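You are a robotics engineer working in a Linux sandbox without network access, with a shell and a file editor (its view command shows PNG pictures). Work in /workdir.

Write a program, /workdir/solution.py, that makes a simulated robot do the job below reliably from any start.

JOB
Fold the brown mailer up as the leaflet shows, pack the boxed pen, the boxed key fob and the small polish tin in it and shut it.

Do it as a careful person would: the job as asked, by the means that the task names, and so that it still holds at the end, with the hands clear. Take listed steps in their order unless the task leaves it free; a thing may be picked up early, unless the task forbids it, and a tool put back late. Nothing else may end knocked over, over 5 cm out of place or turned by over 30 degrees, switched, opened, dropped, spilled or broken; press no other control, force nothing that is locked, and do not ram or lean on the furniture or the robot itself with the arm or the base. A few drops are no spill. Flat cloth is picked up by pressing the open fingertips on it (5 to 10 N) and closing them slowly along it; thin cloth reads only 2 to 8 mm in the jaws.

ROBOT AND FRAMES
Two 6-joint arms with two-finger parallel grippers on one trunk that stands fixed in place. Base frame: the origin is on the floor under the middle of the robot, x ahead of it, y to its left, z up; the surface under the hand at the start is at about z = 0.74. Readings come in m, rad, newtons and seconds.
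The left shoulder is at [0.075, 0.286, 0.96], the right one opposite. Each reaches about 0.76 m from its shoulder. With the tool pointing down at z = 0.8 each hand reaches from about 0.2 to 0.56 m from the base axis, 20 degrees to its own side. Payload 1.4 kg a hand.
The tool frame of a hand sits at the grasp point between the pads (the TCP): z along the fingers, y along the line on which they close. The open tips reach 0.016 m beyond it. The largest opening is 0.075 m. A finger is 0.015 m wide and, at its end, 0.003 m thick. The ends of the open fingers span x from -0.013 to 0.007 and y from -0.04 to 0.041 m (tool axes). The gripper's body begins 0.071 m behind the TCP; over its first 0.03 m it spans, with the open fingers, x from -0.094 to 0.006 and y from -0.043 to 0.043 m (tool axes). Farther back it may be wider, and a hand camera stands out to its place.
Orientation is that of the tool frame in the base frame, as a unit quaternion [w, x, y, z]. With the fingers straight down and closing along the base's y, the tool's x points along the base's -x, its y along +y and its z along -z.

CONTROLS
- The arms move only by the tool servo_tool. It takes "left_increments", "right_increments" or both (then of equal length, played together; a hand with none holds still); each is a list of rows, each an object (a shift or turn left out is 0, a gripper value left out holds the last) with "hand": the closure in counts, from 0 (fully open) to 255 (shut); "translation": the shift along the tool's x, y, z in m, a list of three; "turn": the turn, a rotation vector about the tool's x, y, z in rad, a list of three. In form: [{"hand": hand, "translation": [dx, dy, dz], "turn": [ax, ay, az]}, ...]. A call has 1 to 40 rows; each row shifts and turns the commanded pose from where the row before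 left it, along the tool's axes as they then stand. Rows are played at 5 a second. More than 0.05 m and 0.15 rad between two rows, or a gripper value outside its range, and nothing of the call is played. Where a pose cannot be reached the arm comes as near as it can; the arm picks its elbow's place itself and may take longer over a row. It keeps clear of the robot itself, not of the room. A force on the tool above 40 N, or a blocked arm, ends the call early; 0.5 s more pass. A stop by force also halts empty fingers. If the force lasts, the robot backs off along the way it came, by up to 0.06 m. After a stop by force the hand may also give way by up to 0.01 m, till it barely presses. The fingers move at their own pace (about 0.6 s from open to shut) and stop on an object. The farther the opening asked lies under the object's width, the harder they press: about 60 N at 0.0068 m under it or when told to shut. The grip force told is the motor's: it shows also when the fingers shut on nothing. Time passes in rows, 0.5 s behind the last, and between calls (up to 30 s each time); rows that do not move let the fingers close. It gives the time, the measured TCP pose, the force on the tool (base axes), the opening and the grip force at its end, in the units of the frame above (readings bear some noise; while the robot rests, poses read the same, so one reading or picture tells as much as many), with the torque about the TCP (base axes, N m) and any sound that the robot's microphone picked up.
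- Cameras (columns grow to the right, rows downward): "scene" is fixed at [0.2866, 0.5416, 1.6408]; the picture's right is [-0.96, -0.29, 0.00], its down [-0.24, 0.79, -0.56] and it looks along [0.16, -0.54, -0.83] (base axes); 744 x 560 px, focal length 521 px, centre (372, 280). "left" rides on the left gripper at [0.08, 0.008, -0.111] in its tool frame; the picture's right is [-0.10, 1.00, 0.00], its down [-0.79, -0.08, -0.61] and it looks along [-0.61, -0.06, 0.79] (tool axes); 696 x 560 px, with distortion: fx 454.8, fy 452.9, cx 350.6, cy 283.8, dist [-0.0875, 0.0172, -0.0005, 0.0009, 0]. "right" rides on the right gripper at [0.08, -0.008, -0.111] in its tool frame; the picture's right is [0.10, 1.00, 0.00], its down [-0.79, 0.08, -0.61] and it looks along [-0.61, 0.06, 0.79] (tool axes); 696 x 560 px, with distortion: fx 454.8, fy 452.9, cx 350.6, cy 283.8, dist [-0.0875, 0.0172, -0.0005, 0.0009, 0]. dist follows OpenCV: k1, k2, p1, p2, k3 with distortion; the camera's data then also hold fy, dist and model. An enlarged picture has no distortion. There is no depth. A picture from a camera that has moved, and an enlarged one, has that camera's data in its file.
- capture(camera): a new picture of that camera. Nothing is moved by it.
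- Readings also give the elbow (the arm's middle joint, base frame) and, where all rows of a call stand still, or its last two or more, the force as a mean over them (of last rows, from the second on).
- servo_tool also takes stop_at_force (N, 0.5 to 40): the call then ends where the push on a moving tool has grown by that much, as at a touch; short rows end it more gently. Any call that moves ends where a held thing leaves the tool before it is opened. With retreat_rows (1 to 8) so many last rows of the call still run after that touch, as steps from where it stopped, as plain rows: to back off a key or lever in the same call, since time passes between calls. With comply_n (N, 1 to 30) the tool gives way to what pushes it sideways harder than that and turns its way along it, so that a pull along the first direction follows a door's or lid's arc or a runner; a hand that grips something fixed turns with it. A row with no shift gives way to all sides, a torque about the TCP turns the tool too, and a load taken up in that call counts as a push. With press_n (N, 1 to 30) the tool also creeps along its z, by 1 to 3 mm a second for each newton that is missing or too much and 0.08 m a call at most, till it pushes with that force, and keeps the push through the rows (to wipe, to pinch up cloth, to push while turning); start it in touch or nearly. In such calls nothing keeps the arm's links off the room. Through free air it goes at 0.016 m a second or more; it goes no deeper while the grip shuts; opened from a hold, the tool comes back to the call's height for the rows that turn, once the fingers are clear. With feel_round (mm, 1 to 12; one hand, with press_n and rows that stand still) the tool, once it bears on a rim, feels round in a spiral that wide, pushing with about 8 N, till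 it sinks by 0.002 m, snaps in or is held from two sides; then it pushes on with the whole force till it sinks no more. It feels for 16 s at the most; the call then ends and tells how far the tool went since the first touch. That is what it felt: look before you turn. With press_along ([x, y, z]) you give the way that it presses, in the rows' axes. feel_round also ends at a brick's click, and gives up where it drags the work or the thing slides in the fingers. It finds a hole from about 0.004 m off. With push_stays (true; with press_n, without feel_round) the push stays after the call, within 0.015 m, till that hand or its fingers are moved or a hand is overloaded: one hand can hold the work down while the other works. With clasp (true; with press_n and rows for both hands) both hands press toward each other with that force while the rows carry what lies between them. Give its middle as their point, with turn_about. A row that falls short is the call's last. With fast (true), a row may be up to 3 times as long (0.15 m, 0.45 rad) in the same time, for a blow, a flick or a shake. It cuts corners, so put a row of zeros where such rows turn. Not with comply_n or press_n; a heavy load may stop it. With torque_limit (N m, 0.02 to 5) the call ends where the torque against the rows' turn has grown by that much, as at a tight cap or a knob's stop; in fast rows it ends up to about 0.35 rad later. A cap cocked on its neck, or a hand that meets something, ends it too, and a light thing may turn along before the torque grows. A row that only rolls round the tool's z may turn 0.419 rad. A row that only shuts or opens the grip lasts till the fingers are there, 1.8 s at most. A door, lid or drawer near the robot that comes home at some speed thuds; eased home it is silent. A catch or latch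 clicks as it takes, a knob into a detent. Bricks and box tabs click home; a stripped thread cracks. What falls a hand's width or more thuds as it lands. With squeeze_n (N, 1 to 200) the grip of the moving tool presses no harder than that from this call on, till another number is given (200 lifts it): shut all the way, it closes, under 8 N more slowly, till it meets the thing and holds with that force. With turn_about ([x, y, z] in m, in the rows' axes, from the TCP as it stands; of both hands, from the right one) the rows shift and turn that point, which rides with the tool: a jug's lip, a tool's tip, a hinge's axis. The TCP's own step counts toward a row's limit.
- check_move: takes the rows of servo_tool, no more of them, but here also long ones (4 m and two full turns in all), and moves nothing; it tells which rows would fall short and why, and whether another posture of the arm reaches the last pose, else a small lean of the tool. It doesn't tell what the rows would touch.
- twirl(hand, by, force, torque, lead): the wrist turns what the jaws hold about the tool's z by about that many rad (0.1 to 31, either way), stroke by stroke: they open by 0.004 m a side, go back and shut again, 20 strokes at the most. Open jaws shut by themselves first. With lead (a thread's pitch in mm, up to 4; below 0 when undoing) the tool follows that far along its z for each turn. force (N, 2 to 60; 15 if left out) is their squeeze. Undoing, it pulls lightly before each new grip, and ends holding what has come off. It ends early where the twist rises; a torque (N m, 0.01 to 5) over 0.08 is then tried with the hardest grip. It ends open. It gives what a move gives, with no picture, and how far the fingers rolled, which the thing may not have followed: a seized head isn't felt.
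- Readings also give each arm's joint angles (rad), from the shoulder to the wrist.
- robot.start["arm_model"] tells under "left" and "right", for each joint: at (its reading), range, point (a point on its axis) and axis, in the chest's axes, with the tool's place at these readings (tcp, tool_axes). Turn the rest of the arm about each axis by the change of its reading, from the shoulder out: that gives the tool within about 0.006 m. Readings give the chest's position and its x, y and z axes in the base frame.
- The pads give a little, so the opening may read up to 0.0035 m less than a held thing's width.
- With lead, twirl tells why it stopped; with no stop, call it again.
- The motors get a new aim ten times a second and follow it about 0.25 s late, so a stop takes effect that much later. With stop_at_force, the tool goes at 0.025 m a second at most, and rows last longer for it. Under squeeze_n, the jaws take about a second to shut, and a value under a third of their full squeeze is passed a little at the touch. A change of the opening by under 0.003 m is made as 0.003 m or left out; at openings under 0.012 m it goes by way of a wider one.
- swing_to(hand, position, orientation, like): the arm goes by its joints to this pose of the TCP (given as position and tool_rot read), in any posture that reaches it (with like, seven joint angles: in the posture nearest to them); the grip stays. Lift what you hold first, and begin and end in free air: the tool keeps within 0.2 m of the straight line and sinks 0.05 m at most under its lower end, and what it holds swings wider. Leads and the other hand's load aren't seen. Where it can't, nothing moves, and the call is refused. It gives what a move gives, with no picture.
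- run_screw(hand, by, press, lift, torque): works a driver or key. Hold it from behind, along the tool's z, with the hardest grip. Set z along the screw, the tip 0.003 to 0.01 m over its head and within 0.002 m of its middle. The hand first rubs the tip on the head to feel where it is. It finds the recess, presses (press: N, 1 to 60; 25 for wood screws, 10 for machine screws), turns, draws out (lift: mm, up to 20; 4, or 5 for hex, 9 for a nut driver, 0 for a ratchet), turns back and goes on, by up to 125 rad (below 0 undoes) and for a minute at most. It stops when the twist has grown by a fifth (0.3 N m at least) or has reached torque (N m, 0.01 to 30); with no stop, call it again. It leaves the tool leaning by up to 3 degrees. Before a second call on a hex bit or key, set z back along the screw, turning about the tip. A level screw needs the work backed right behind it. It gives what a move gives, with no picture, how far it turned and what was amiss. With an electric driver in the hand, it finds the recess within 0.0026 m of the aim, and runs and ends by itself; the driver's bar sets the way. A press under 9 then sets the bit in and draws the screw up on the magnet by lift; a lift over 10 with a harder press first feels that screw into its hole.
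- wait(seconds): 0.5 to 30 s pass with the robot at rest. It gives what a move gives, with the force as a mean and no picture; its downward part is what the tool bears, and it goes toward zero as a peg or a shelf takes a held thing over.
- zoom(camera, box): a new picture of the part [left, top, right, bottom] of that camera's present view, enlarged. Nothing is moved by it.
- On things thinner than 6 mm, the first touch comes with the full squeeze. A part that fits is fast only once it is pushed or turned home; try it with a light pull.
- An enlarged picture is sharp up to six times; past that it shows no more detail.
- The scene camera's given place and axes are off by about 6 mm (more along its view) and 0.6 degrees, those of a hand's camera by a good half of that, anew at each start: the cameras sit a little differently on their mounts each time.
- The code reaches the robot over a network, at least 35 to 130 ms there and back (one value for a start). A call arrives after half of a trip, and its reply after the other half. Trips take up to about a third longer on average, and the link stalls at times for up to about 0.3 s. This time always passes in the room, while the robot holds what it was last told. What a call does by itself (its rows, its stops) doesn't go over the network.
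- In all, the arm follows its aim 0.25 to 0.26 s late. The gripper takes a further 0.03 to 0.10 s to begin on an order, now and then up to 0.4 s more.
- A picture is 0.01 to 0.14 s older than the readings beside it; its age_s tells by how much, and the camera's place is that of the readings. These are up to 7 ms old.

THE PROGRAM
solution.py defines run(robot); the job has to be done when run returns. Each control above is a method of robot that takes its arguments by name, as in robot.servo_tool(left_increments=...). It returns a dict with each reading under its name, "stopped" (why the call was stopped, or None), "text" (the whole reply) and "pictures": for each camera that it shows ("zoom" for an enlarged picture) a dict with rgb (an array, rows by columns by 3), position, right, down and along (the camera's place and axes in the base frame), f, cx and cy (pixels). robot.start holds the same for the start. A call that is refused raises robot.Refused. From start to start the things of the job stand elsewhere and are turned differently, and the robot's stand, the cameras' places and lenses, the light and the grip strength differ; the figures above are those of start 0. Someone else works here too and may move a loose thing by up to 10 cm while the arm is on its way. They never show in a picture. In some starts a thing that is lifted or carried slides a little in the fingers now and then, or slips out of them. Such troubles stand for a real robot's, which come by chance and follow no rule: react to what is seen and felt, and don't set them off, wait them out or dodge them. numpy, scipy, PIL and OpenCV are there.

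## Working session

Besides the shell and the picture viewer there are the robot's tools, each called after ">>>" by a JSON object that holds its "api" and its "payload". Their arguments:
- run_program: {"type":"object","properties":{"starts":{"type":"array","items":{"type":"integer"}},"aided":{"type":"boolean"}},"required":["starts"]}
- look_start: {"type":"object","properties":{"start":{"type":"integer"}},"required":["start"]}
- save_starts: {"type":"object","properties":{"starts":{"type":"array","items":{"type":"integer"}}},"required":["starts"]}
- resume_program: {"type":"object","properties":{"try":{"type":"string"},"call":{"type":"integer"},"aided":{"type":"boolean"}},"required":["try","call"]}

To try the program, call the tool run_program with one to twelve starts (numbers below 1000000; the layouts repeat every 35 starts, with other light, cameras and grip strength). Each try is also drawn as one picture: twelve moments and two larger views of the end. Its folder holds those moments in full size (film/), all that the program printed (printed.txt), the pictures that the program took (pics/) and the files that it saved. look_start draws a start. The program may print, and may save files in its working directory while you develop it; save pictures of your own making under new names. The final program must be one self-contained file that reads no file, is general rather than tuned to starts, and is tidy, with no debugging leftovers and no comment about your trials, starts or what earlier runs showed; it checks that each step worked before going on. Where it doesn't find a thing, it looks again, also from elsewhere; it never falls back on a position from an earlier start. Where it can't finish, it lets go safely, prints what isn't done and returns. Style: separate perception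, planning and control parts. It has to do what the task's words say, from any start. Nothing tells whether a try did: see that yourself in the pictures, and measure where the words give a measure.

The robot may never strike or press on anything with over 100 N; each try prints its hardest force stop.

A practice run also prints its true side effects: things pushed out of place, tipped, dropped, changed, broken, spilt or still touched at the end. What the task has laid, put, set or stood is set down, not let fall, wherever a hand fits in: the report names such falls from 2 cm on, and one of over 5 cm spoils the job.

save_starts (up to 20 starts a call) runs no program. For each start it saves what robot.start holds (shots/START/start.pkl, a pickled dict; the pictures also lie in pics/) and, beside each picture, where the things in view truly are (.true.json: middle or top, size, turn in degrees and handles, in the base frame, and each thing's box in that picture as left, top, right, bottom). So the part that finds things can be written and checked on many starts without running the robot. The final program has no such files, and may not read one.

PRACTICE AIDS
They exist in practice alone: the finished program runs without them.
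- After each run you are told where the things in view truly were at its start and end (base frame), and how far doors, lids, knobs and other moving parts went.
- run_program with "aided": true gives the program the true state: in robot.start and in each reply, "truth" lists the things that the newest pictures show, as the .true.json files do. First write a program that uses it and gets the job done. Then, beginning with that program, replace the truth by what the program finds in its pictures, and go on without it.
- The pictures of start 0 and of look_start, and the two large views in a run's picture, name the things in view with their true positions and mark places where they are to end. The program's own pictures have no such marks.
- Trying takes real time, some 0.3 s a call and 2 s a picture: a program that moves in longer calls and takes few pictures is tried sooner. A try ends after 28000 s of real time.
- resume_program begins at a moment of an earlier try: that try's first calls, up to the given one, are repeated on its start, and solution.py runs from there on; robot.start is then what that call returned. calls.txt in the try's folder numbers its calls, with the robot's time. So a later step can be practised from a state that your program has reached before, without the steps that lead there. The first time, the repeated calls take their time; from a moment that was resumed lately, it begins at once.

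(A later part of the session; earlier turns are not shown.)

```bash
cd /workdir; wc -l src/*.py dev/*.py; cat snap.sh; cat src/job.py
```

```text
    80 src/box.py
   223 src/ctl.py
   228 src/geo.py
   605 src/job.py
   826 src/moves.py
   294 src/plan.py
   457 src/see.py
    51 dev/dry.py
     4 dev/ed.py
    48 dev/ev.py
    18 dev/ev2.py
    50 dev/exp1.py
    20 dev/exp2.py
    36 dev/feas.py
    66 dev/kin.py
   114 dev/lab.py
    30 dev/layouts.py
    61 dev/model.py
     9 dev/mont.py
    10 dev/top.py
     8 dev/tr.py
   121 dev/vis.py
  3359 total
#!/bin/bash
# usage: snap.sh 'body of run'
d=/workdir/snap/$(date +%d%H%M%S); mkdir -p $d; cp -r /workdir/src /workdir/dev $d/
printf "import sys; sys.path.insert(0,'$d/dev')\nfrom lab import *\n@quiet\ndef run(robot):\n%s\n" "$1" > /workdir/solution.py; python3 -c "import sys;sys.path.insert(0,'/workdir');import solution" && echo ok $d
from ctl import *
# ======================================================================================================================
# Control: finding out where things are
# ======================================================================================================================


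def fit_chain(chain, mount, sightings):
    """Set the joint offsets and base pose that best explain where the camera was; returns each sighting's misfit."""
    spread = np.repeat([0.015, 0.05, 0.012, 0.008], 3)
    joints, cameras, weights = map(np.array, zip(*sightings))

    def misfit(values):
        chain.offset = values[:6] * spread[:6]
        chain.base = shift(chain.points[0]) @ twist(values[6:] * spread[6:]) @ shift(-chain.points[0])
        errors = inv(cameras) @ chain.tool(joints) @ mount
        errors = np.c_[errors[:, :3, 3], rotvec(errors[:, :3, :3])]
        return np.r_[values, (weights @ errors[..., None]).ravel()]

    values = least_squares(misfit, np.zeros(12), loss='soft_l1', f_scale=2, max_nfev=30).x
    return np.linalg.norm(misfit(values)[12:].reshape(-1, 6), axis=1)


def fit_arm(chain, mount, views, postures, place):
    """Fit an arm's chain to views of the flat blank at that place; returns whether that succeeded."""
    for _ in range(3):
        sightings = []
        for view, joints in zip(views, postures):
            view.pose = chain.tool(joints) @ mount
            if (information := fit_camera(view, place, (0.012, 0.08))) is not None:
                spread = np.linalg.inv(information + np.eye(6)) + np.diag(np.repeat([0.0007, 0.002], 3) ** 2)
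                sightings.append((joints, view.pose, np.linalg.cholesky(np.linalg.inv(spread)).T))
        fitting = sum(fit_chain(chain, mount, sightings) < 7) if sightings else 0
        print('  CAL', len(sightings), fitting, chain.offset / DEG)
        if len(sightings) == len(views) <= fitting + 1:
            break
    return fitting > 3


class Watcher:
    """Takes pictures from good places and keeps the world up to date with them."""
    errors = {'scene': (0.0004, 0.0006), 'left': (0.002, 0.006), 'right': (0.002, 0.006)}

    def __init__(self, robot):
        self.world = World()
        self.body = Body(robot, self.world)
        self.arms, self.scene = self.body.arms, View(robot.start['pictures']['scene'])
        self.tints, self.scene_fix, self.seen = {}, np.eye(4), dict(FLAT)

    def park(self, hand):
        self.body.travel(hand, PARKED[hand])

    def picture(self, camera, points=None):
        """A view with the best known pose of its camera; the scene's is enlarged to show the points."""
        if camera == 'scene' and points is not None:
            view = self.body.zoom(camera, self.scene.box_round(apply(inv(self.scene_fix), points)))
        else:
            view = self.body.look(camera)
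        view.pose = self.scene_fix @ view.pose if camera == 'scene' else self.arms[camera].camera
        view.arms = [arm_spheres(arm.chain, arm.joints, arm.width) for arm in self.arms.values()]
        return view.prepare(self.tints[camera]) if camera in self.tints else view

    def go_to_lookouts(self, targets, elsewhere=False, steepest=60):
        """Take both hands to where their cameras see the points given for each."""
        eyes, others, tools = [self.scene.pose[:3, 3]], None, {}
        for hand in HANDS:
            arm = self.arms[hand]
            shunned = [arm.camera[:3, 3]] * elsewhere
            tools[hand] = plan_lookout(arm, self.world, targets[hand], steepest, eyes, shunned, others)
            eyes.append((tools[hand] @ arm.mount)[:3, 3])
            others = arm_spheres(arm.chain, arm.chain.solve(tools[hand])[0], OPEN)
        left = self.arms['left']
        free = apart(arm_spheres(left.chain, left.chain.solve(tools['left'])[0], OPEN), self.arms['right'].spheres()) > 0.04
        for hand in HANDS if free else HANDS[::-1]:
            with suppress(Trouble):
                self.body.travel(hand, tools[hand], OPEN)

    def rim(self):
        return apply(self.world.place, rim_of(self.world.folds, 0.07))

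    def locate_blank(self):
        """Find the flat blank, and with it the scene camera's true pose over the table."""
        world, view = self.world, self.scene
        for attempt in range(4):
            world.place = find_blank(view)
            world.things['leaflet'] = backdrop(world)
            self.go_to_lookouts(dict.fromkeys(HANDS, self.rim()), attempt > 0)
            if attempt % 2:
                for hand in HANDS:
                    self.park(hand)
            view = self.picture('scene')
            place = find_blank(view)
            self.tints['scene'] = np.median(view.tints(place), 0)
            near = self.picture('scene', outline_of(world.but(place)))
            told = near.pose
            if fit_camera(near, place, (0.008, 0.012)) is not None:
                world.place = told @ inv(near.pose) @ place
                world.place = on_table(*world.place[:2, 3], heading(world.place))
                self.scene_fix = world.place @ inv(place) @ near.pose @ inv(told)
                world.things['leaflet'], world.table_edge = backdrop(world), outline_of(world)[:, 0].min()
                return
        raise Trouble('could not find the flat mailer')

    def calibrate(self, hand):
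        """Find out how the arm differs from its model by looking at the flat blank from several postures."""
        arm, place, views, postures = self.arms[hand], self.world.place, [], []
        if hand == HANDS[0]:
            self.park(OTHER[hand])
        for tool in plan_sightings(hand, self.world, arm.mount, self.arms[OTHER[hand]].spheres()):
            with suppress(Trouble):
                self.body.travel(hand, tool, OPEN)
                views.append(self.picture(hand))
                postures.append(arm.joints)
                self.record('calibrate', hand)
        if len(views) < 4:
            return False
        arm.mount = find_mount(views, hand)
        self.tints[hand] = np.median(np.concatenate([view.tints(place) for view in views]), 0)
        fitted = fit_arm(arm.chain, arm.mount, [view.prepare(self.tints[hand]) for view in views], postures, place)
        arm.goal = arm.tool
        self.park(hand)
        return fitted

    def begin(self):
        """Find everything and calibrate the arms; again if the blank was moved meanwhile."""
        self.locate_blank()
        for _ in range(3):
            before = self.world.place
            fitted = all([self.calibrate(hand) for hand in HANDS])
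            self.observe(['scene'])
            if fitted and displacement(before, self.world.place) < 0.004:
                self.world.folds = dict(FLAT)
                return self.find_items()
        raise Trouble('could not calibrate the arms')

    def observe(self, cameras=('scene',) + HANDS):
        """Measure where the mailer is and how far each crease is folded."""
        world = self.world
        guesses = [state_of(world)] + [state_of(world.but(folds=self.seen))] * (world.folds != self.seen)
        for attempt in range(3):
            self.go_to_lookouts(dict.fromkeys(HANDS, self.rim()), attempt > 0)
            views = [self.picture(camera, None if attempt else self.rim()) for camera in cameras]
            fit = Fit(views, [self.errors[camera] for camera in cameras], guesses)
            state = fit.solve()
            self.record('look', *cameras, fit=fit, state=state)
            if fit.share > 0.78 - 0.08 * attempt and fit.found > 50 * len(views):
                world.things, world.place = world.moved(frames_of(state)[0]).things, frames_of(state)[0]
                world.folds.update(zip(HINGES, state[4:]))
                self.seen = dict(world.folds)
                return
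        raise Trouble('could not make out the mailer in the pictures')

    def find_items(self):
        """Find the items, wherever they lie, and their board."""
        world, missing = self.world, list(ITEMS)
        box, board = world.place[:2, 3], world.things['board'].frame[:2, 3] if 'board' in world.things else (0.38, -0.12)
        for attempt, spots in enumerate([(box, board), (box, board), ((0.45, 0.42), box), ((0.3, 0.2), (0.5, -0.05))]):
            self.go_to_lookouts({hand: cells_round(spot, (0.07, 0.11), 0.05).reshape(-1, 3) for hand, spot in zip(HANDS, spots)},
                                attempt == 1, 30)
            views = [self.picture(camera) for camera in ('scene',) + HANDS]
            self.record('items', 'scene', *HANDS)
            for name in missing[:]:
                if (frame := find_thing(views, world, name)) is not None:
                    world.things[name] = slab_of(name, frame)
                    missing.remove(name)
                self.note('FOUND %s %.2f' % (name, world.last_score))
            if not missing and 'board' not in world.things:
                board = np.mean([world.things[name].frame[:2, 3] for name in ITEMS], 0)
                if (frame := find_thing(views, world, 'board', board, (0.2, 0.2))) is not None:
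                    world.things['board'] = slab_of('board', frame)
            if not missing and 'board' in world.things:
                return
        raise Trouble(f'could not find the {" and the ".join(missing or ["board"])}')

    def confirm(self, hand):
        """Make sure that the mailer was not moved while the arm was on its way."""
        state, cameras = state_of(self.world), ('scene', hand)
        fit = Fit([self.picture(camera, self.rim()) for camera in cameras], [self.errors[camera] for camera in cameras], [state])
        found = fit.refine(state, (12, 7, 4, 3), np.r_[5, 5, 2, 2, np.full(len(HINGES), 3)])
        self.record('confirm', *cameras, fit=fit, state=found)
        if fit.share < 0.6 or displacement(self.world.place, frames_of(found)[0]) > 0.007:
            raise Trouble('the mailer is not where it was')

    def spot_item(self, hand, name):
        """Look at an item from close by; returns the motion from where it was thought to be."""
        before = self.world.things[name].frame
        views = [self.picture(camera, cells_round(before[:2, 3], (0.16, 0.16), 0.15).reshape(-1, 3)) for camera in ('scene', hand)]
        frame = find_thing(views, self.world, name, before[:2, 3], (0.2, 0.2))
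        self.record('item', 'scene', hand)
        if frame is None:
            raise Trouble(f'the {name} is not where it was')
        if frame[:3, 0] @ before[:3, 0] < 0:
            frame = frame @ pose(rot(Z, np.pi))
        self.world.things[name] = slab_of(name, frame)
        self.note('spotted %s %.2f %s' % (name, self.world.last_score, np.array(gap(frame, before)) * [1e3, 57]))
        if np.any(np.greater(gap(frame, before), (0.015, 0.2))):
            raise Trouble(f'the {name} has moved')
        return frame @ inv(before)


# ======================================================================================================================
# Control: the moves
# ======================================================================================================================

class Worker(Watcher):
    """Carries out planned moves."""
    cargo = None

    def approach(self, move, tool, width=None):
        """Go to the start of a move, after parking the other arm if it is in the way."""
        other = OTHER[move.hand]
        if apart(move.swept(), self.arms[other].spheres()).min() < 0.015:
            self.park(other)
        self.body.travel(move.hand, tool, move.width if width is None else width)

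    def hold(self, holder, force=HOLDING):
        """Take hold of the mailer; that sets it level if it was tipped."""
        place = holder.worlds[0].place
        raised = max(apply(self.world.place, holder.spot)[2] - apply(place, holder.spot)[2], 0)
        self.approach(holder, shift(Z * raised + holder.aside) @ holder.clear(place))
        self.confirm(holder.hand)
        (self.clamp if isinstance(holder, Clamp) else self.press)(holder, place, force, raised)
        self.world.place = place

    def press(self, press, place, force, raised):
        """Press the mailer on the table, where it may be raised so far."""
        body, hand = self.body, press.hand
        body.go(hand, press.at(place, raised + 0.006))
        body.settle(hand, 0.003, 1)
        body.go(hand, press.at(place, -0.001), step=0.003)
        body.bear(hand, -Z * force)

    def clamp(self, clamp, place, force, raised):
        body, hand, aside = self.body, clamp.hand, clamp.aside
        body.settle(hand, 0.003, 1)
        body.go(hand, shift(aside) @ clamp.at(place, 0.02 + raised), shift(aside) @ clamp.at(place))
        body.settle(hand, 0.002, 1)
        body.follow(hand, shift(np.linspace(aside, 0, 9)) @ clamp.at(place), width=np.linspace(clamp.width, 0.013, 9))
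        body.pinch(hand, 5)
        body.pinch(hand, clamp.squeeze)
        self.note('clamped %.4f' % self.arms[hand].width, clamp)
        if not 0.0012 < self.arms[hand].width < 0.016:
            raise Trouble(f'the {hand} fingers did not get round the wall')
        body.bear(hand, -Z * force / 2)

    def let_go(self, holder):
        body, hand, place = self.body, holder.hand, self.world.place
        body.bear(hand, np.zeros(3))
        if isinstance(holder, Clamp):
            body.grip(hand, holder.width, squeeze_n=200)
        body.go(hand, holder.at(place, 0.02 if isinstance(holder, Clamp) else 0.009), holder.clear(place))

    def drag(self, goal, *holders):
        """Slide the mailer over the table, pulling harder as long as the fingers trail."""
        start, paths, pulls, ways = levelled(self.world).place, {}, {}, {}
        for holder in holders:
            self.hold(holder, 6)
            arm = self.arms[holder.hand]
            paths[arm] = [holder.at(place, -0.001) for place in places_between(start, goal, int(displacement(start, goal) / 0.007) + 4)]
            ways[arm] = unit(paths[arm][-1][:3, 3] - paths[arm][0][:3, 3])
            pulls[arm] = arm.load - 0.4 * arm.load[2] * ways[arm]
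        for _ in range(4):
            self.body.send({arm.hand: arm.aims(path, [pulls[arm]] * len(path)) for arm, path in paths.items()})
            lags = {arm: max(-arm.error() @ way, 0) for arm, way in ways.items()}
< truncated lines 292-332 >
...(stage[-1]) > 0.012 or np.linalg.norm(error) > 0.028:
                return stage[-1]
            missing = -(error @ ahead) / arm.give(ahead)
            move.stiffer = np.clip(move.stiffer + 0.7 * missing / move.resistance(stage[-1]), move.softest, 2.2)
            if isinstance(move, Push):
                trim = np.clip(trim - 0.7 * (error - ahead * (error @ ahead)), -0.008, 0.008)
        if move.end > 100:
            self.body.settle(move.hand, 0.003, 2)
            self.note('settled', move, trim)
        return move.end

    def withdraw(self, move, peak):
        """Let the panel spring back, and take the finger away."""
        shares, rest = np.linspace(0, 1, 9)[1:], move.relaxed(peak)
        self.body.follow(move.hand, [move.at(move.relaxed(peak, share)) for share in shares],
                         [move.push(peak) * (1 - share) ** 2 for share in shares])
        self.body.go(move.hand, move.at(rest, 0.016), move.clear(rest))
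        self.world.folds = rest.folds
        self.note('off', move)

    def start(self, move, holder):
        self.hold(holder)
        self.body.travel(move.hand, move.clear(move.world), move.width)

    def fold(self, move, holder):
        self.start(move, holder)
        self.engage(move)
        self.withdraw(move, self.sweep(move))
        self.let_go(holder)

    def prop(self, prop, holder):
        """Give the front wall a first bend, so that a finger can get behind it."""
        body, hand, level = self.body, prop.hand, prop.world.place
        raised = apply(prop.lifted.place, holder.spot)[2] - apply(level, holder.spot)[2]
        self.approach(holder, shift(Z * raised) @ holder.clear(level))
        body.travel(hand, prop.clear(prop.world), prop.width)
        self.confirm(hand)
        for off in (0.015, 0):
            body.go(hand, prop.at(prop.world, off), step=0.006)
            body.settle(hand, 0.002, 2)
        self.note('under', prop)
        self.press(holder, level, HOLDING, raised)
        self.world.place = level
        body.bear(hand, prop.push(prop.start))
        self.withdraw(prop, self.sweep(prop))
        self.let_go(holder)

    def roll(self, move, holder):
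        """Roll an inner wall over the ears and pinch the double wall."""
        body, hand, arm = self.body, move.hand, self.arms[move.hand]
        self.start(move, holder)
        self.engage(move)
        if self.sweep(move) != move.end:
            raise Trouble(f'the {hand} inner wall is stuck')
        body.go(hand, move.astride(0.004), step=0.005)
        body.grip(hand, 0.032)
        body.settle(hand, 0.002)
        self.world.folds = move.finished().folds
        for _ in range(24):
            body.pinch(hand, 60, 12)
            self.note('pinch %.4f' % arm.width, move)
            if arm.width < 0.01:
                break
        else:
            raise Trouble(f'the {hand} inner wall does not go down')
        self.lock(move)
        body.grip(hand, 0.05, squeeze_n=200)
        body.go(hand, shift(Z * 0.075) @ move.astride())
        self.let_go(holder)

    def lock(self, move):
        """Press the pinched double wall down until its tabs click into the floor."""
        body, hand, arm = self.body, move.hand, self.arms[move.hand]
        clicks, arm.contact, outward = body.clicks, HEEL, 3 * SIGN[hand] * self.world.place[:3, 1]
        body.bear(hand, outward)
        body.grip(hand, 0.013)
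        body.go(hand, move.astride(-0.002), step=0.003, force=outward)
        for force in LOCKING + LOCKING[-1:] * 15:
            if body.clicks == clicks or force < LOCKING[-1]:
                body.bear(hand, outward + move.thrust * force)
                self.note('press %d %.4f' % (force, arm.width), move)
        body.bear(hand, np.zeros(3))
        arm.contact = Z * TIP

    def fold_wing(self, move, holder):
        body, hand = self.body, move.hand
        self.start(move, holder)
        self.engage(move)
        reached = self.sweep(move)
        if reached == move.end:
            path, widths = move.squeezing()
            body.follow(hand, path, width=widths)
            body.pinch(hand, 20)
            self.note('squeezed %.4f' % self.arms[hand].width, move)
            body.follow(hand, path[::-1], width=widths[::-1], squeeze_n=200)
        self.withdraw(move, reached)
        self.let_go(holder)

    def fold_flap(self, move, holder):
        body, hand, rest = self.body, move.hand, move.relaxed(move.end)
        self.start(move, holder)
        body.settle(hand, 0.003, 1)
        body.go(hand, move.at(move.world))
        body.pinch(hand, 25)
        self.note('grasp %.4f' % self.arms[hand].width, move)
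        angles = np.linspace(move.start, move.end, 24)
        body.follow(hand, [move.at(move.loaded(angle)) for angle in angles], [move.push(angle) for angle in angles])
        self.note('bent', move)
        body.follow(hand, [move.at(move.relaxed(move.end, share)) for share in np.linspace(0, 1, 9)[1:]])
        body.grip(hand, move.width, squeeze_n=200)
        body.go(hand, move.clear(rest))
        self.world.folds = rest.folds
        self.let_go(holder)

    def take(self, move):
        body, hand = self.body, move.hand
        self.approach(move, move.above())
        body.settle(hand, 0.002, 2)
        move.tools = self.spot_item(hand, move.name) @ move.tools
        body.go(hand, move.above(0.012))
        body.settle(hand, 0.002, 2)
        body.go(hand, move.tools, step=0.004)
        body.settle(hand, 0.002, 1)
        body.pinch(hand, 10, 9)
        self.note('grasp %.4f' % self.arms[hand].width, move)
        if abs(self.arms[hand].width - ITEMS[move.name][0]) > 0.007:
            raise Trouble(f'the fingers missed the {move.name}')
        self.cargo = move
        del self.world.things[move.name]
        body.go(hand, move.above(), shift(Z * 0.03) @ move.above())

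    def put(self, move):
        body, hand = self.body, move.hand
        if apart(move.swept(), self.arms[OTHER[hand]].spheres()).min() < 0.015:
            self.park(OTHER[hand])
        body.travel(hand, move.at(0.095), cargo=move.cargo())
        self.confirm(hand)
        for height in (0.06, 0.02, 0):
            body.go(hand, move.at(height), step=0.006)
            body.settle(hand, 0.002, 2)
            self.note('down %.4f' % self.arms[hand].width, move)
        body.grip(hand, move.width, squeeze_n=200)
        self.cargo, put = None, inv(self.world.place) @ move.put
        self.world.things[move.name] = slab_of(move.name, self.world.place @ pose(rot(Z, heading(put)), [*put[:2, 3], CARD]))
        body.go(hand, move.at(0.03), move.at(0.095))

    def pack(self, take, put):
        self.take(take)
        self.put(put)

    def lead(self, move, first, last):
        """Take lid and flap from one state to the next."""
        states = np.linspace(first, last, 7)[1:]
        tools, widths = zip(*(move.at(*state) for state in states))
        forces = np.outer(np.interp(states[:, 1], (60, 115), (0, 1)), 1.5 * self.world.place[:3, 0] - 3 * Z) - Z
        self.body.follow(move.hand, list(tools), forces, widths)
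        self.body.settle(move.hand, 0.003, 2 if last[1] > 90 else 1)
        self.world.folds = move.state(*last[:2]).folds
        self.note('stage %.4f %s' % (self.arms[move.hand].width, last[:2]), move)

    def shut(self, move):
        body, hand, states = self.body, move.hand, move.states()
        self.approach(move, move.clear(), OPEN)
        self.confirm(hand)
        body.settle(hand, 0.003, 1)
        body.go(hand, move.at(*states[0])[0])
        for first, last in zip(states, states[1:]):
            self.lead(move, first, last)
        for angle in (73, 87):
            body.go(hand, move.pressing(angle, move.rear), step=0.002, force=-7 * Z, width=OPEN)
            self.note('down', move)
        body.bear(hand, np.zeros(3))
        body.go(hand, shift(Z * 0.025) @ move.pressing(78, move.rear), shift(Z * 0.025) @ move.pressing(78, 0.04))
        body.go(hand, move.pressing(90, 0.04), step=0.004)
        for force in (6, 12):
            body.bear(hand, -force * Z)
            self.note('press', move)
        body.bear(hand, np.zeros(3))
        body.go(hand, shift(Z * 0.03) @ move.pressing(90, 0.04), move.away())
        self.world.folds = move.state(90, 90).folds

    def break_off(self):
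        """After trouble, take the loads off, put back what is carried, and draw both hands out."""
        self.world.place = levelled(self.world).place
        for hand, arm in sorted(self.arms.items(), key=lambda each: -each[1].load[2]):
            with suppress(Trouble):
                self.body.bear(hand, np.zeros(3))
                arm.contact = Z * TIP
                arm.relax()
                if self.cargo and self.cargo.hand == hand:
                    self.body.travel(hand, self.cargo.above())
                    self.body.go(hand, self.cargo.tools, step=0.005)
                if self.world.clearance(arm.spheres()) < 0.015 or self.cargo:
                    width = min(arm.width + 0.025, OPEN) if arm.width > 0.0015 else 0
                    self.body.grip(hand, width, squeeze_n=200)
                    self.body.go(hand, shift(Z * 0.06) @ arm.goal @ shift(-Z * 0.03))
        self.cargo = None


# ======================================================================================================================
# The job
# ======================================================================================================================

class Step:
    """A goal with its test, its planner, its action, and the x, y and yaw of the mailer at which the arms reach best.

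    Its needs are steps that are seen to before each try. A step that is not vital is given up without complaint."""

    def __init__(self, goal, done, plan, act, favourite=(0.41, 0.17, 8), tries=4, good=0.3, needs=(), vital=True):
        self.goal, self.done, self.plan, self.act, self.favourite = goal, done, plan, act, favourite
        self.tries, self.good, self.needs, self.vital = tries, good, needs, vital


def folded(least, *names):
    return lambda world: sum(world.folds[name] for name in names) >= least


class Job(Worker):
    def wall_step(self, wall, least, peak, **options):
        plan = plan_back_wall if wall == 'back wall' else plan_front_wall
        return Step(f'fold up the {wall}', folded(least, wall), partial(plan, peak=peak), self.fold, **options)

    def upright(self, wall, least):
        return self.wall_step(wall, least, 91, tries=2, vital=False)

    def steps(self):
        """The steps of the leaflet, with the packing before the last."""
        back, front, sides = 'back wall', 'front wall', HANDS[::-1]
        yield Step('bend the back wall', lambda world: front_gap(world) > 0.021, partial(plan_back_wall, peak=52), self.fold,
                   (0.375, 0.18, 25), 8)
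        yield Step('bend the front wall', folded(6, front), plan_propping, self.prop, (0.39, 0.16, 25), 5, good=0.4)
        yield self.wall_step(back, 25, 90, favourite=(0.375, 0.18, 25), tries=6)
        yield self.wall_step(back, 67, 154)
        yield self.wall_step(front, 36, 90, tries=6)
        yield self.wall_step(front, 70, 150, tries=3, vital=False)
        for side in sides:
            for wall in (back, front):
                ear = f'{side} {wall.split()[0]} ear'
                yield Step(f'fold in the {ear}', folded(66, ear), partial(plan_ear, ear, peak=154), self.fold,
                           needs=[self.upright(wall, 61)])
        for side in sides:
            yield Step(f'fold up the {side} wall', folded(42, *carried(f'{side} outer wall')), partial(plan_side_wall, side),
                       self.fold, (0.42, 0.17, 0), 8, needs=[self.upright(back, 61), self.upright(front, 61)])
        reclining = Step('bend the lid back', lambda world: world.folds['lid'] < 3, plan_reclining, self.fold, tries=2, vital=False)
        for side, needs in zip(sides, ([self.upright(front, 68), self.upright(back, 75)], [reclining])):
            yield Step(f'roll the {side} inner wall over', partial(is_locked, side), partial(plan_roll, side), self.roll,
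                       (0.435, 0.17, 3), good=0.5, needs=needs)
        for side, yaw in zip(sides, (0, 18)):
            yield Step(f'fold the {side} lid wing', folded(82, f'{side} lid wing'), partial(plan_wing, side), self.fold_wing,
                       (0.405, 0.17, yaw))
        yield Step('fold the tuck flap', folded(45, 'tuck flap'), plan_flap, self.fold_flap, (0.4, 0.17, 15))
        for name in ITEMS:
            yield Step(f'pack the {name}', lambda world, name=name: name in world.packed(), partial(plan_packing, name),
                       self.pack, (0.37, 0.14, 5), 6, good=0.15)
        yield Step('shut the lid', folded(86, 'lid'), plan_shutting, self.shut, (0.38, 0.16, 10), good=0.5)

    def better_place(self, step, world, score):
        """A place at which the step goes better than with that score, and the holds for sliding the mailer there."""
        found = None
        for count, place in enumerate(islice(places_near(world, step.favourite), 40)):
            if found and (score >= step.good or count > 10):
                break
            there = step.plan(world.moved(place))[0]
            self.note('  place %s %.2f' % (np.r_[place[:2, 3] * 100, heading(place) / DEG], there))
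            if there > score + 0.1 and (holders := plan_drag(world, place)[1:]):
                score, found = there, (place, *holders)
        return found

    def achieve(self, step):
        """Work towards a goal until the pictures show that it is met."""
        tries, drags, mishaps = 0, 0, []
        while not step.done(self.world):
            if tries == step.tries or len(mishaps) > 6:
                if step.vital:
                    raise Trouble(f'could not {step.goal}' + ''.join(f'; {mishap}' for mishap in mishaps[-1:]))
                return
            for need in step.needs:
                self.achieve(need)
            world = levelled(self.world)
            world.attempt = tries + len(mishaps)
            score, *moves = step.plan(world)
            self.tell(step.goal, score, *moves)
            wanting = score < step.good and drags < 2 * step.vital or not moves and drags < 5
            drag = self.better_place(step, world, score) if wanting else None
            try:
                if drag:
                    drags += 1
                    self.tell('drag', 0, *drag[1:])
                    self.drag(*drag)
                elif moves:
                    tries += 1
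                    step.act(*moves)
                else:
                    tries += 1
                    raise Trouble('the arms find no way')
            except Trouble as mishap:
                self.note('TROUBLE %s' % mishap)
                mishaps.append(mishap)
                self.break_off()
            self.observe()
            if step.act == self.pack:
                self.find_items()
```

```bash
cd /workdir; sed -n 285,335p src/job.py; cat src/ctl.py
```

```text
            body.bear(hand, move.push(move.start) - Z)
        else:
            body.go(hand, near)
            body.settle(hand, 0.002, 2)
            body.go(hand, there, step=0.004)
            body.bear(hand, move.push(move.start))
        self.note('in', move)

    def sweep(self, move):
        """Follow the panel's arc in stages; returns the angle at which the finger stopped."""
        arm, angles, trim = self.arms[move.hand], [move.start], np.zeros(3)
        pace, stage_rows = (0.012, 16) if move.on_table else (0.008, 6)
        while (left := abs(move.end - angles[-1])) > 1e-6:
            angles.append(angles[-1] + move.way * min(pace / np.linalg.norm(move.lever(angles[-1])) / DEG, 6, left))
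        for stage in np.array_split(angles[1:], len(angles) // stage_rows + 1):
            self.body.follow(move.hand, [shift(trim) @ move.at(move.loaded(angle)) for angle in stage],
                             [move.push(angle) for angle in stage])
            error, ahead = arm.error() + trim, move.ahead(stage[-1])
            self.note('stage %.0f' % stage[-1], move, trim)
            if isinstance(move, Hook) and error @ move.inward(stage[-1]) > 0.012 or np.linalg.norm(error) > 0.028:
                return stage[-1]
            missing = -(error @ ahead) / arm.give(ahead)
            move.stiffer = np.clip(move.stiffer + 0.7 * missing / move.resistance(stage[-1]), move.softest, 2.2)
            if isinstance(move, Push):
                trim = np.clip(trim - 0.7 * (error - ahead * (error @ ahead)), -0.008, 0.008)
        if move.end > 100:
            self.body.settle(move.hand, 0.003, 2)
            self.note('settled', move, trim)
        return move.end

    def withdraw(self, move, peak):
        """Let the panel spring back, and take the finger away."""
        shares, rest = np.linspace(0, 1, 9)[1:], move.relaxed(peak)
        self.body.follow(move.hand, [move.at(move.relaxed(peak, share)) for share in shares],
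                         [move.push(peak) * (1 - share) ** 2 for share in shares])
        self.body.go(move.hand, move.at(rest, 0.016), move.clear(rest))
        self.world.folds = rest.folds
        self.note('off', move)

    def start(self, move, holder):
        self.hold(holder)
        self.body.travel(move.hand, move.clear(move.world), move.width)

    def fold(self, move, holder):
        self.start(move, holder)
        self.engage(move)
        self.withdraw(move, self.sweep(move))
        self.let_go(holder)

    def prop(self, prop, holder):
        """Give the front wall a first bend, so that a finger can get behind it."""
from moves import *
from see import *
# ======================================================================================================================
# Control of the arms
# ======================================================================================================================

LINK_MASSES = ((1, 0.9, 0.08, 1.09), (2, 0.8, 0.2, 1.27), (3, 0.47, 0.38, 1.3), (4, 0.4, 0.42, 1.284),
               (5, 0.7, 0.48, 1.28))
PLAY = np.array([0.15, 0.11, 0.05, 0.04, 0.13, 0.14]) * DEG
DROOP = np.array([0, 0.003, 0.003, 0, 0, 0])


class Arm:
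    """Turns true tool poses into commands for soft joints with friction, and readings into true tool poses."""
    contact = Z * TIP

    def __init__(self, hand, chain, reply):
        self.hand, self.chain, self.nominal = hand, chain, Chain(hand)
        self.mount, self.load, self.opening = camera_mount(hand), np.zeros(3), OPEN
        self.lead, self.slack = np.zeros(6), np.zeros(6)
        self.motors = np.delete(reply[f'{hand}_joint angles'], 2)
        self.read(reply)
        self.command, self.goal = self.reading, self.tool

    def read(self, reply):
        w, x, y, z = reply[f'{self.hand}_tool_rot']
        self.reading = pose(Rotation.from_quat([x, y, z, w]).as_matrix(), reply[f'{self.hand}_position'])
        self.width = reply[f'{self.hand}_width']
        motors = np.delete(reply[f'{self.hand}_joint angles'], 2)
        tool, weights = self.nominal.tool(motors), np.repeat([4, 0.8], 3)
        error = np.r_[self.reading[:3, 3] - tool[:3, 3], rotvec(self.reading[:3, :3] @ tool[:3, :3].T)]
        jacobian = self.nominal.jacobian(motors) * weights[:, None]
        motors = motors + np.linalg.solve(jacobian.T @ jacobian + np.eye(6), jacobian.T @ (error * weights))
        moved = motors - self.motors
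        self.slack = np.clip(self.slack + np.where(np.abs(moved) > 0.0015, moved / PLAY, 0), -1, 1)
        self.motors = motors

    def relax(self):
        """Take the present pose for the goal, with no load."""
        self.load, self.lead = np.zeros(3), np.zeros(6)
        self.goal = self.tool

    def weight(self, joints):
        """Torque of the arm's own weight on each joint."""
        links, (points, directions) = self.nominal.links(joints), self.nominal.joint_lines(joints)
        torque = np.zeros(6)
        for k, mass, x, z in LINK_MASSES:
            levers = apply(links[k], [x, 0.3 * self.chain.sign, z]) - points[:k + 1]
            torque[:k + 1] -= 9.81 * mass * np.cross(directions[:k + 1], levers)[:, 2]
        return torque

    def friction(self, joints):
        """How far each joint's aim has to lead it before it moves."""
        return np.array([7, 2.3 * abs(self.weight(joints)[1]), 19, 14, 15, 15]) * 1e-3

    def effort(self, force, joints=None):
        return self.chain.effort(self.motors if joints is None else joints, force, self.contact)

    @property
    def joints(self):
        return self.motors + FLEX * (self.weight(self.motors) - self.effort(self.load)) - PLAY * self.slack

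    @property
    def tool(self):
        return self.chain.tool(self.joints)

    @property
    def camera(self):
        return self.tool @ self.mount

    def error(self):
        """How far the fingertips are from their goal."""
        return apply(self.tool, Z * TIP) - apply(self.goal, Z * TIP)

    def spheres(self):
        return arm_spheres(self.chain, self.chain.solve(self.goal)[0], self.opening)

    def aims(self, path, forces):
        """Aims for the motors that take the tool along the path while it pushes with the forces."""
        aims, previous = [], self.chain.solve(self.goal)[0]
        for joints, force in zip(self.chain.solve(np.array(path))[0], forces):
            self.lead, previous = np.clip(self.lead + (joints - previous) / 0.002, -1, 1), joints
            aims.append(joints + self.lead * (self.friction(joints) + PLAY) - FLEX * self.weight(joints) - DROOP
                        + self.effort(force, joints) * (1 / GAINS + FLEX))
        self.goal, self.load = path[-1], np.array(forces[-1], float)
        return aims

    def felt(self):
        """The force with which the fingertips push, from how far the moving joints trail their aims."""
        friction = self.friction(self.motors)
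        trailing = self.nominal.solve(self.command)[0] + DROOP - self.motors - self.slack * friction
        yielding = self.effort(np.eye(3)) / GAINS[:, None]
        return np.linalg.lstsq(yielding / friction[:, None], trailing / friction, rcond=None)[0]

    def give(self, direction):
        """How far the fingertips yield along the direction for each newton."""
        return self.effort(direction) ** 2 @ (1 / GAINS + FLEX)

    def nudge(self):
        """An aim that takes each joint the rest of its way to the goal."""
        aim, friction = self.nominal.solve(self.command)[0], self.friction(self.motors)
        error = self.chain.solve(self.goal)[0] - self.joints
        way, off = np.sign(error), np.abs(error) > np.repeat([0.0015, 0.004], 3)
        still = self.motors + self.effort(self.load) / GAINS
        self.lead = np.where(off, way, self.lead)
        return np.where(off, still + way * np.maximum((aim - still) * way, 0.85 * friction) + 0.8 * error, aim)


class Body:
    """Both arms and the cameras."""

    def __init__(self, robot, world):
        self.robot, self.world = robot, world
        self.arms = {hand: Arm(hand, world.chains[hand], robot.start) for hand in HANDS}
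        self.clicks = 0

    def call(self, name, **arguments):
        try:
            return getattr(self.robot, name)(**arguments)
        except self.robot.Refused as refusal:
            raise Trouble(f'{name} was refused: {refusal}') from refusal

    def drive(self, name, **arguments):
        reply = self.call(name, **arguments)
        for arm in self.arms.values():
            arm.read(reply)
        self.clicks += str(reply.get('heard', '')).count('click')
        return reply

    def send(self, aims, widths=(), again=True, **options):
        """Play lists of motor aims and of openings, all equally long, by hand."""
        widths, steps = dict(widths), {hand: [] for hand in aims}
        previous = {hand: self.arms[hand].nominal.solve(self.arms[hand].command)[0] for hand in aims}
        for k in range(len(next(iter(aims.values())))):
            aim = {hand: np.clip(aims[hand][k], LOWEST + 0.005, HIGHEST - 0.005) for hand in aims}
            for parts in range(1, 40):
                tools = {hand: self.arms[hand].nominal.tool(np.linspace(previous[hand], aim[hand], parts + 1))
                         for hand in aims}
                if all(np.all(np.less(gap(*pair), (0.048, 0.145))) for way in tools.values() for pair in zip(way, way[1:])):
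                    break
            for hand in aims:
                steps[hand] += [(tool, widths[hand][k] if hand in widths else None) for tool in tools[hand][1:]]
            previous = aim
        for first in range(0, len(next(iter(steps.values()))), 40):
            rows = {f'{hand}_increments': [self.row(self.arms[hand], *step) for step in steps[hand][first:first + 40]]
                    for hand in aims}
            reply = self.drive('servo_tool', **rows, **options)
            short = [f'{key}: {value}' for key, value in reply.items() if 'out of reach' in key]
            if reply['stopped'] or short:
                wanted = {hand: [self.arms[hand].nominal.solve(self.arms[hand].command)[0]] for hand in aims}
                near = all(gap(self.arms[hand].command, self.arms[hand].reading)[0] < 0.05 for hand in aims)
                affected = HANDS if reply['stopped'] else aims
                for hand in affected:
                    self.regain(hand)
                if again and near and not reply['stopped']:
                    self.send(wanted, again=False)
                    continue
                for hand in affected:
                    self.arms[hand].relax()
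                raise Trouble(reply['stopped'] or short[0])

    @staticmethod
    def row(arm, tool, width):
        step, arm.command = untwist(inv(arm.command) @ tool), tool
        row = {'translation': step[:3].tolist(), 'turn': step[3:].tolist()}
        if width is not None:
            row['hand'], arm.opening = int(round(255 * (1 - width / OPEN))), width
        return row

    def regain(self, hand):
        """After a call that ended early or fell short, make the commanded pose a known one again."""
        arm = self.arms[hand]
        arm.command = arm.reading
        x, y, z, w = Rotation.from_matrix(arm.command[:3, :3]).as_quat()
        with suppress(Trouble):
            self.drive('swing_to', hand=hand, position=arm.command[:3, 3].tolist(), orientation=[w, x, y, z])

    def follow(self, hand, path, force=(0, 0, 0), width=None, **options):
        """Move through the poses, one a row; force and width are one value or one for each pose."""
        aims = self.arms[hand].aims(path, np.broadcast_to(force, (len(path), 3)))
        self.send({hand: aims}, {} if width is None else {hand: np.broadcast_to(width, len(path))}, **options)

    def go(self, hand, *tools, step=0.01, **options):
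        self.follow(hand, line(self.arms[hand].goal, tools, step), **options)

    def bear(self, hand, force):
        """Change the tool's push gradually."""
        arm = self.arms[hand]
        self.follow(hand, [arm.goal] * 3, np.linspace(arm.load, force, 4)[1:])

    def grip(self, hand, width, **options):
        arm = self.arms[hand]
        self.follow(hand, [arm.goal] * 4, arm.load, width, **options)

    def pinch(self, hand, squeeze, rows=6):
        """Shut the fingers with that force."""
        arm = self.arms[hand]
        self.follow(hand, [arm.goal] * rows, arm.load, 0, squeeze_n=squeeze)
        arm.opening = arm.width

    def settle(self, hand, tolerance=0.0015, tries=3):
        arm = self.arms[hand]
        for _ in range(tries):
            if np.linalg.norm(arm.error()) > tolerance:
                self.send({hand: [arm.nudge()]})

    def travel(self, hand, tool, width=None, cargo=()):
        """Go to a pose through free air."""
        arm, others = self.arms[hand], self.arms[OTHER[hand]].spheres()
        start, goal = arm.chain.solve(np.array([arm.goal, tool]))[0]
        legs = route(self.world, hand, start, goal, max(width or 0, arm.opening), others, cargo)
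        joints = np.concatenate([np.r_[leg[:-2:2], leg[-2:]] for leg in legs])
        self.follow(hand, list(arm.chain.tool(joints)), width=width)
        if gap(arm.tool, tool)[0] > 0.04:
            self.regain(hand)
            arm.relax()
            raise Trouble(f'the {hand} hand did not arrive')

    def look(self, camera):
        return View(self.call('capture', camera=camera)['pictures'][camera])

    def zoom(self, camera, box):
        return View(self.call('zoom', camera=camera, box=[int(edge) for edge in box])['pictures']['zoom'])
```

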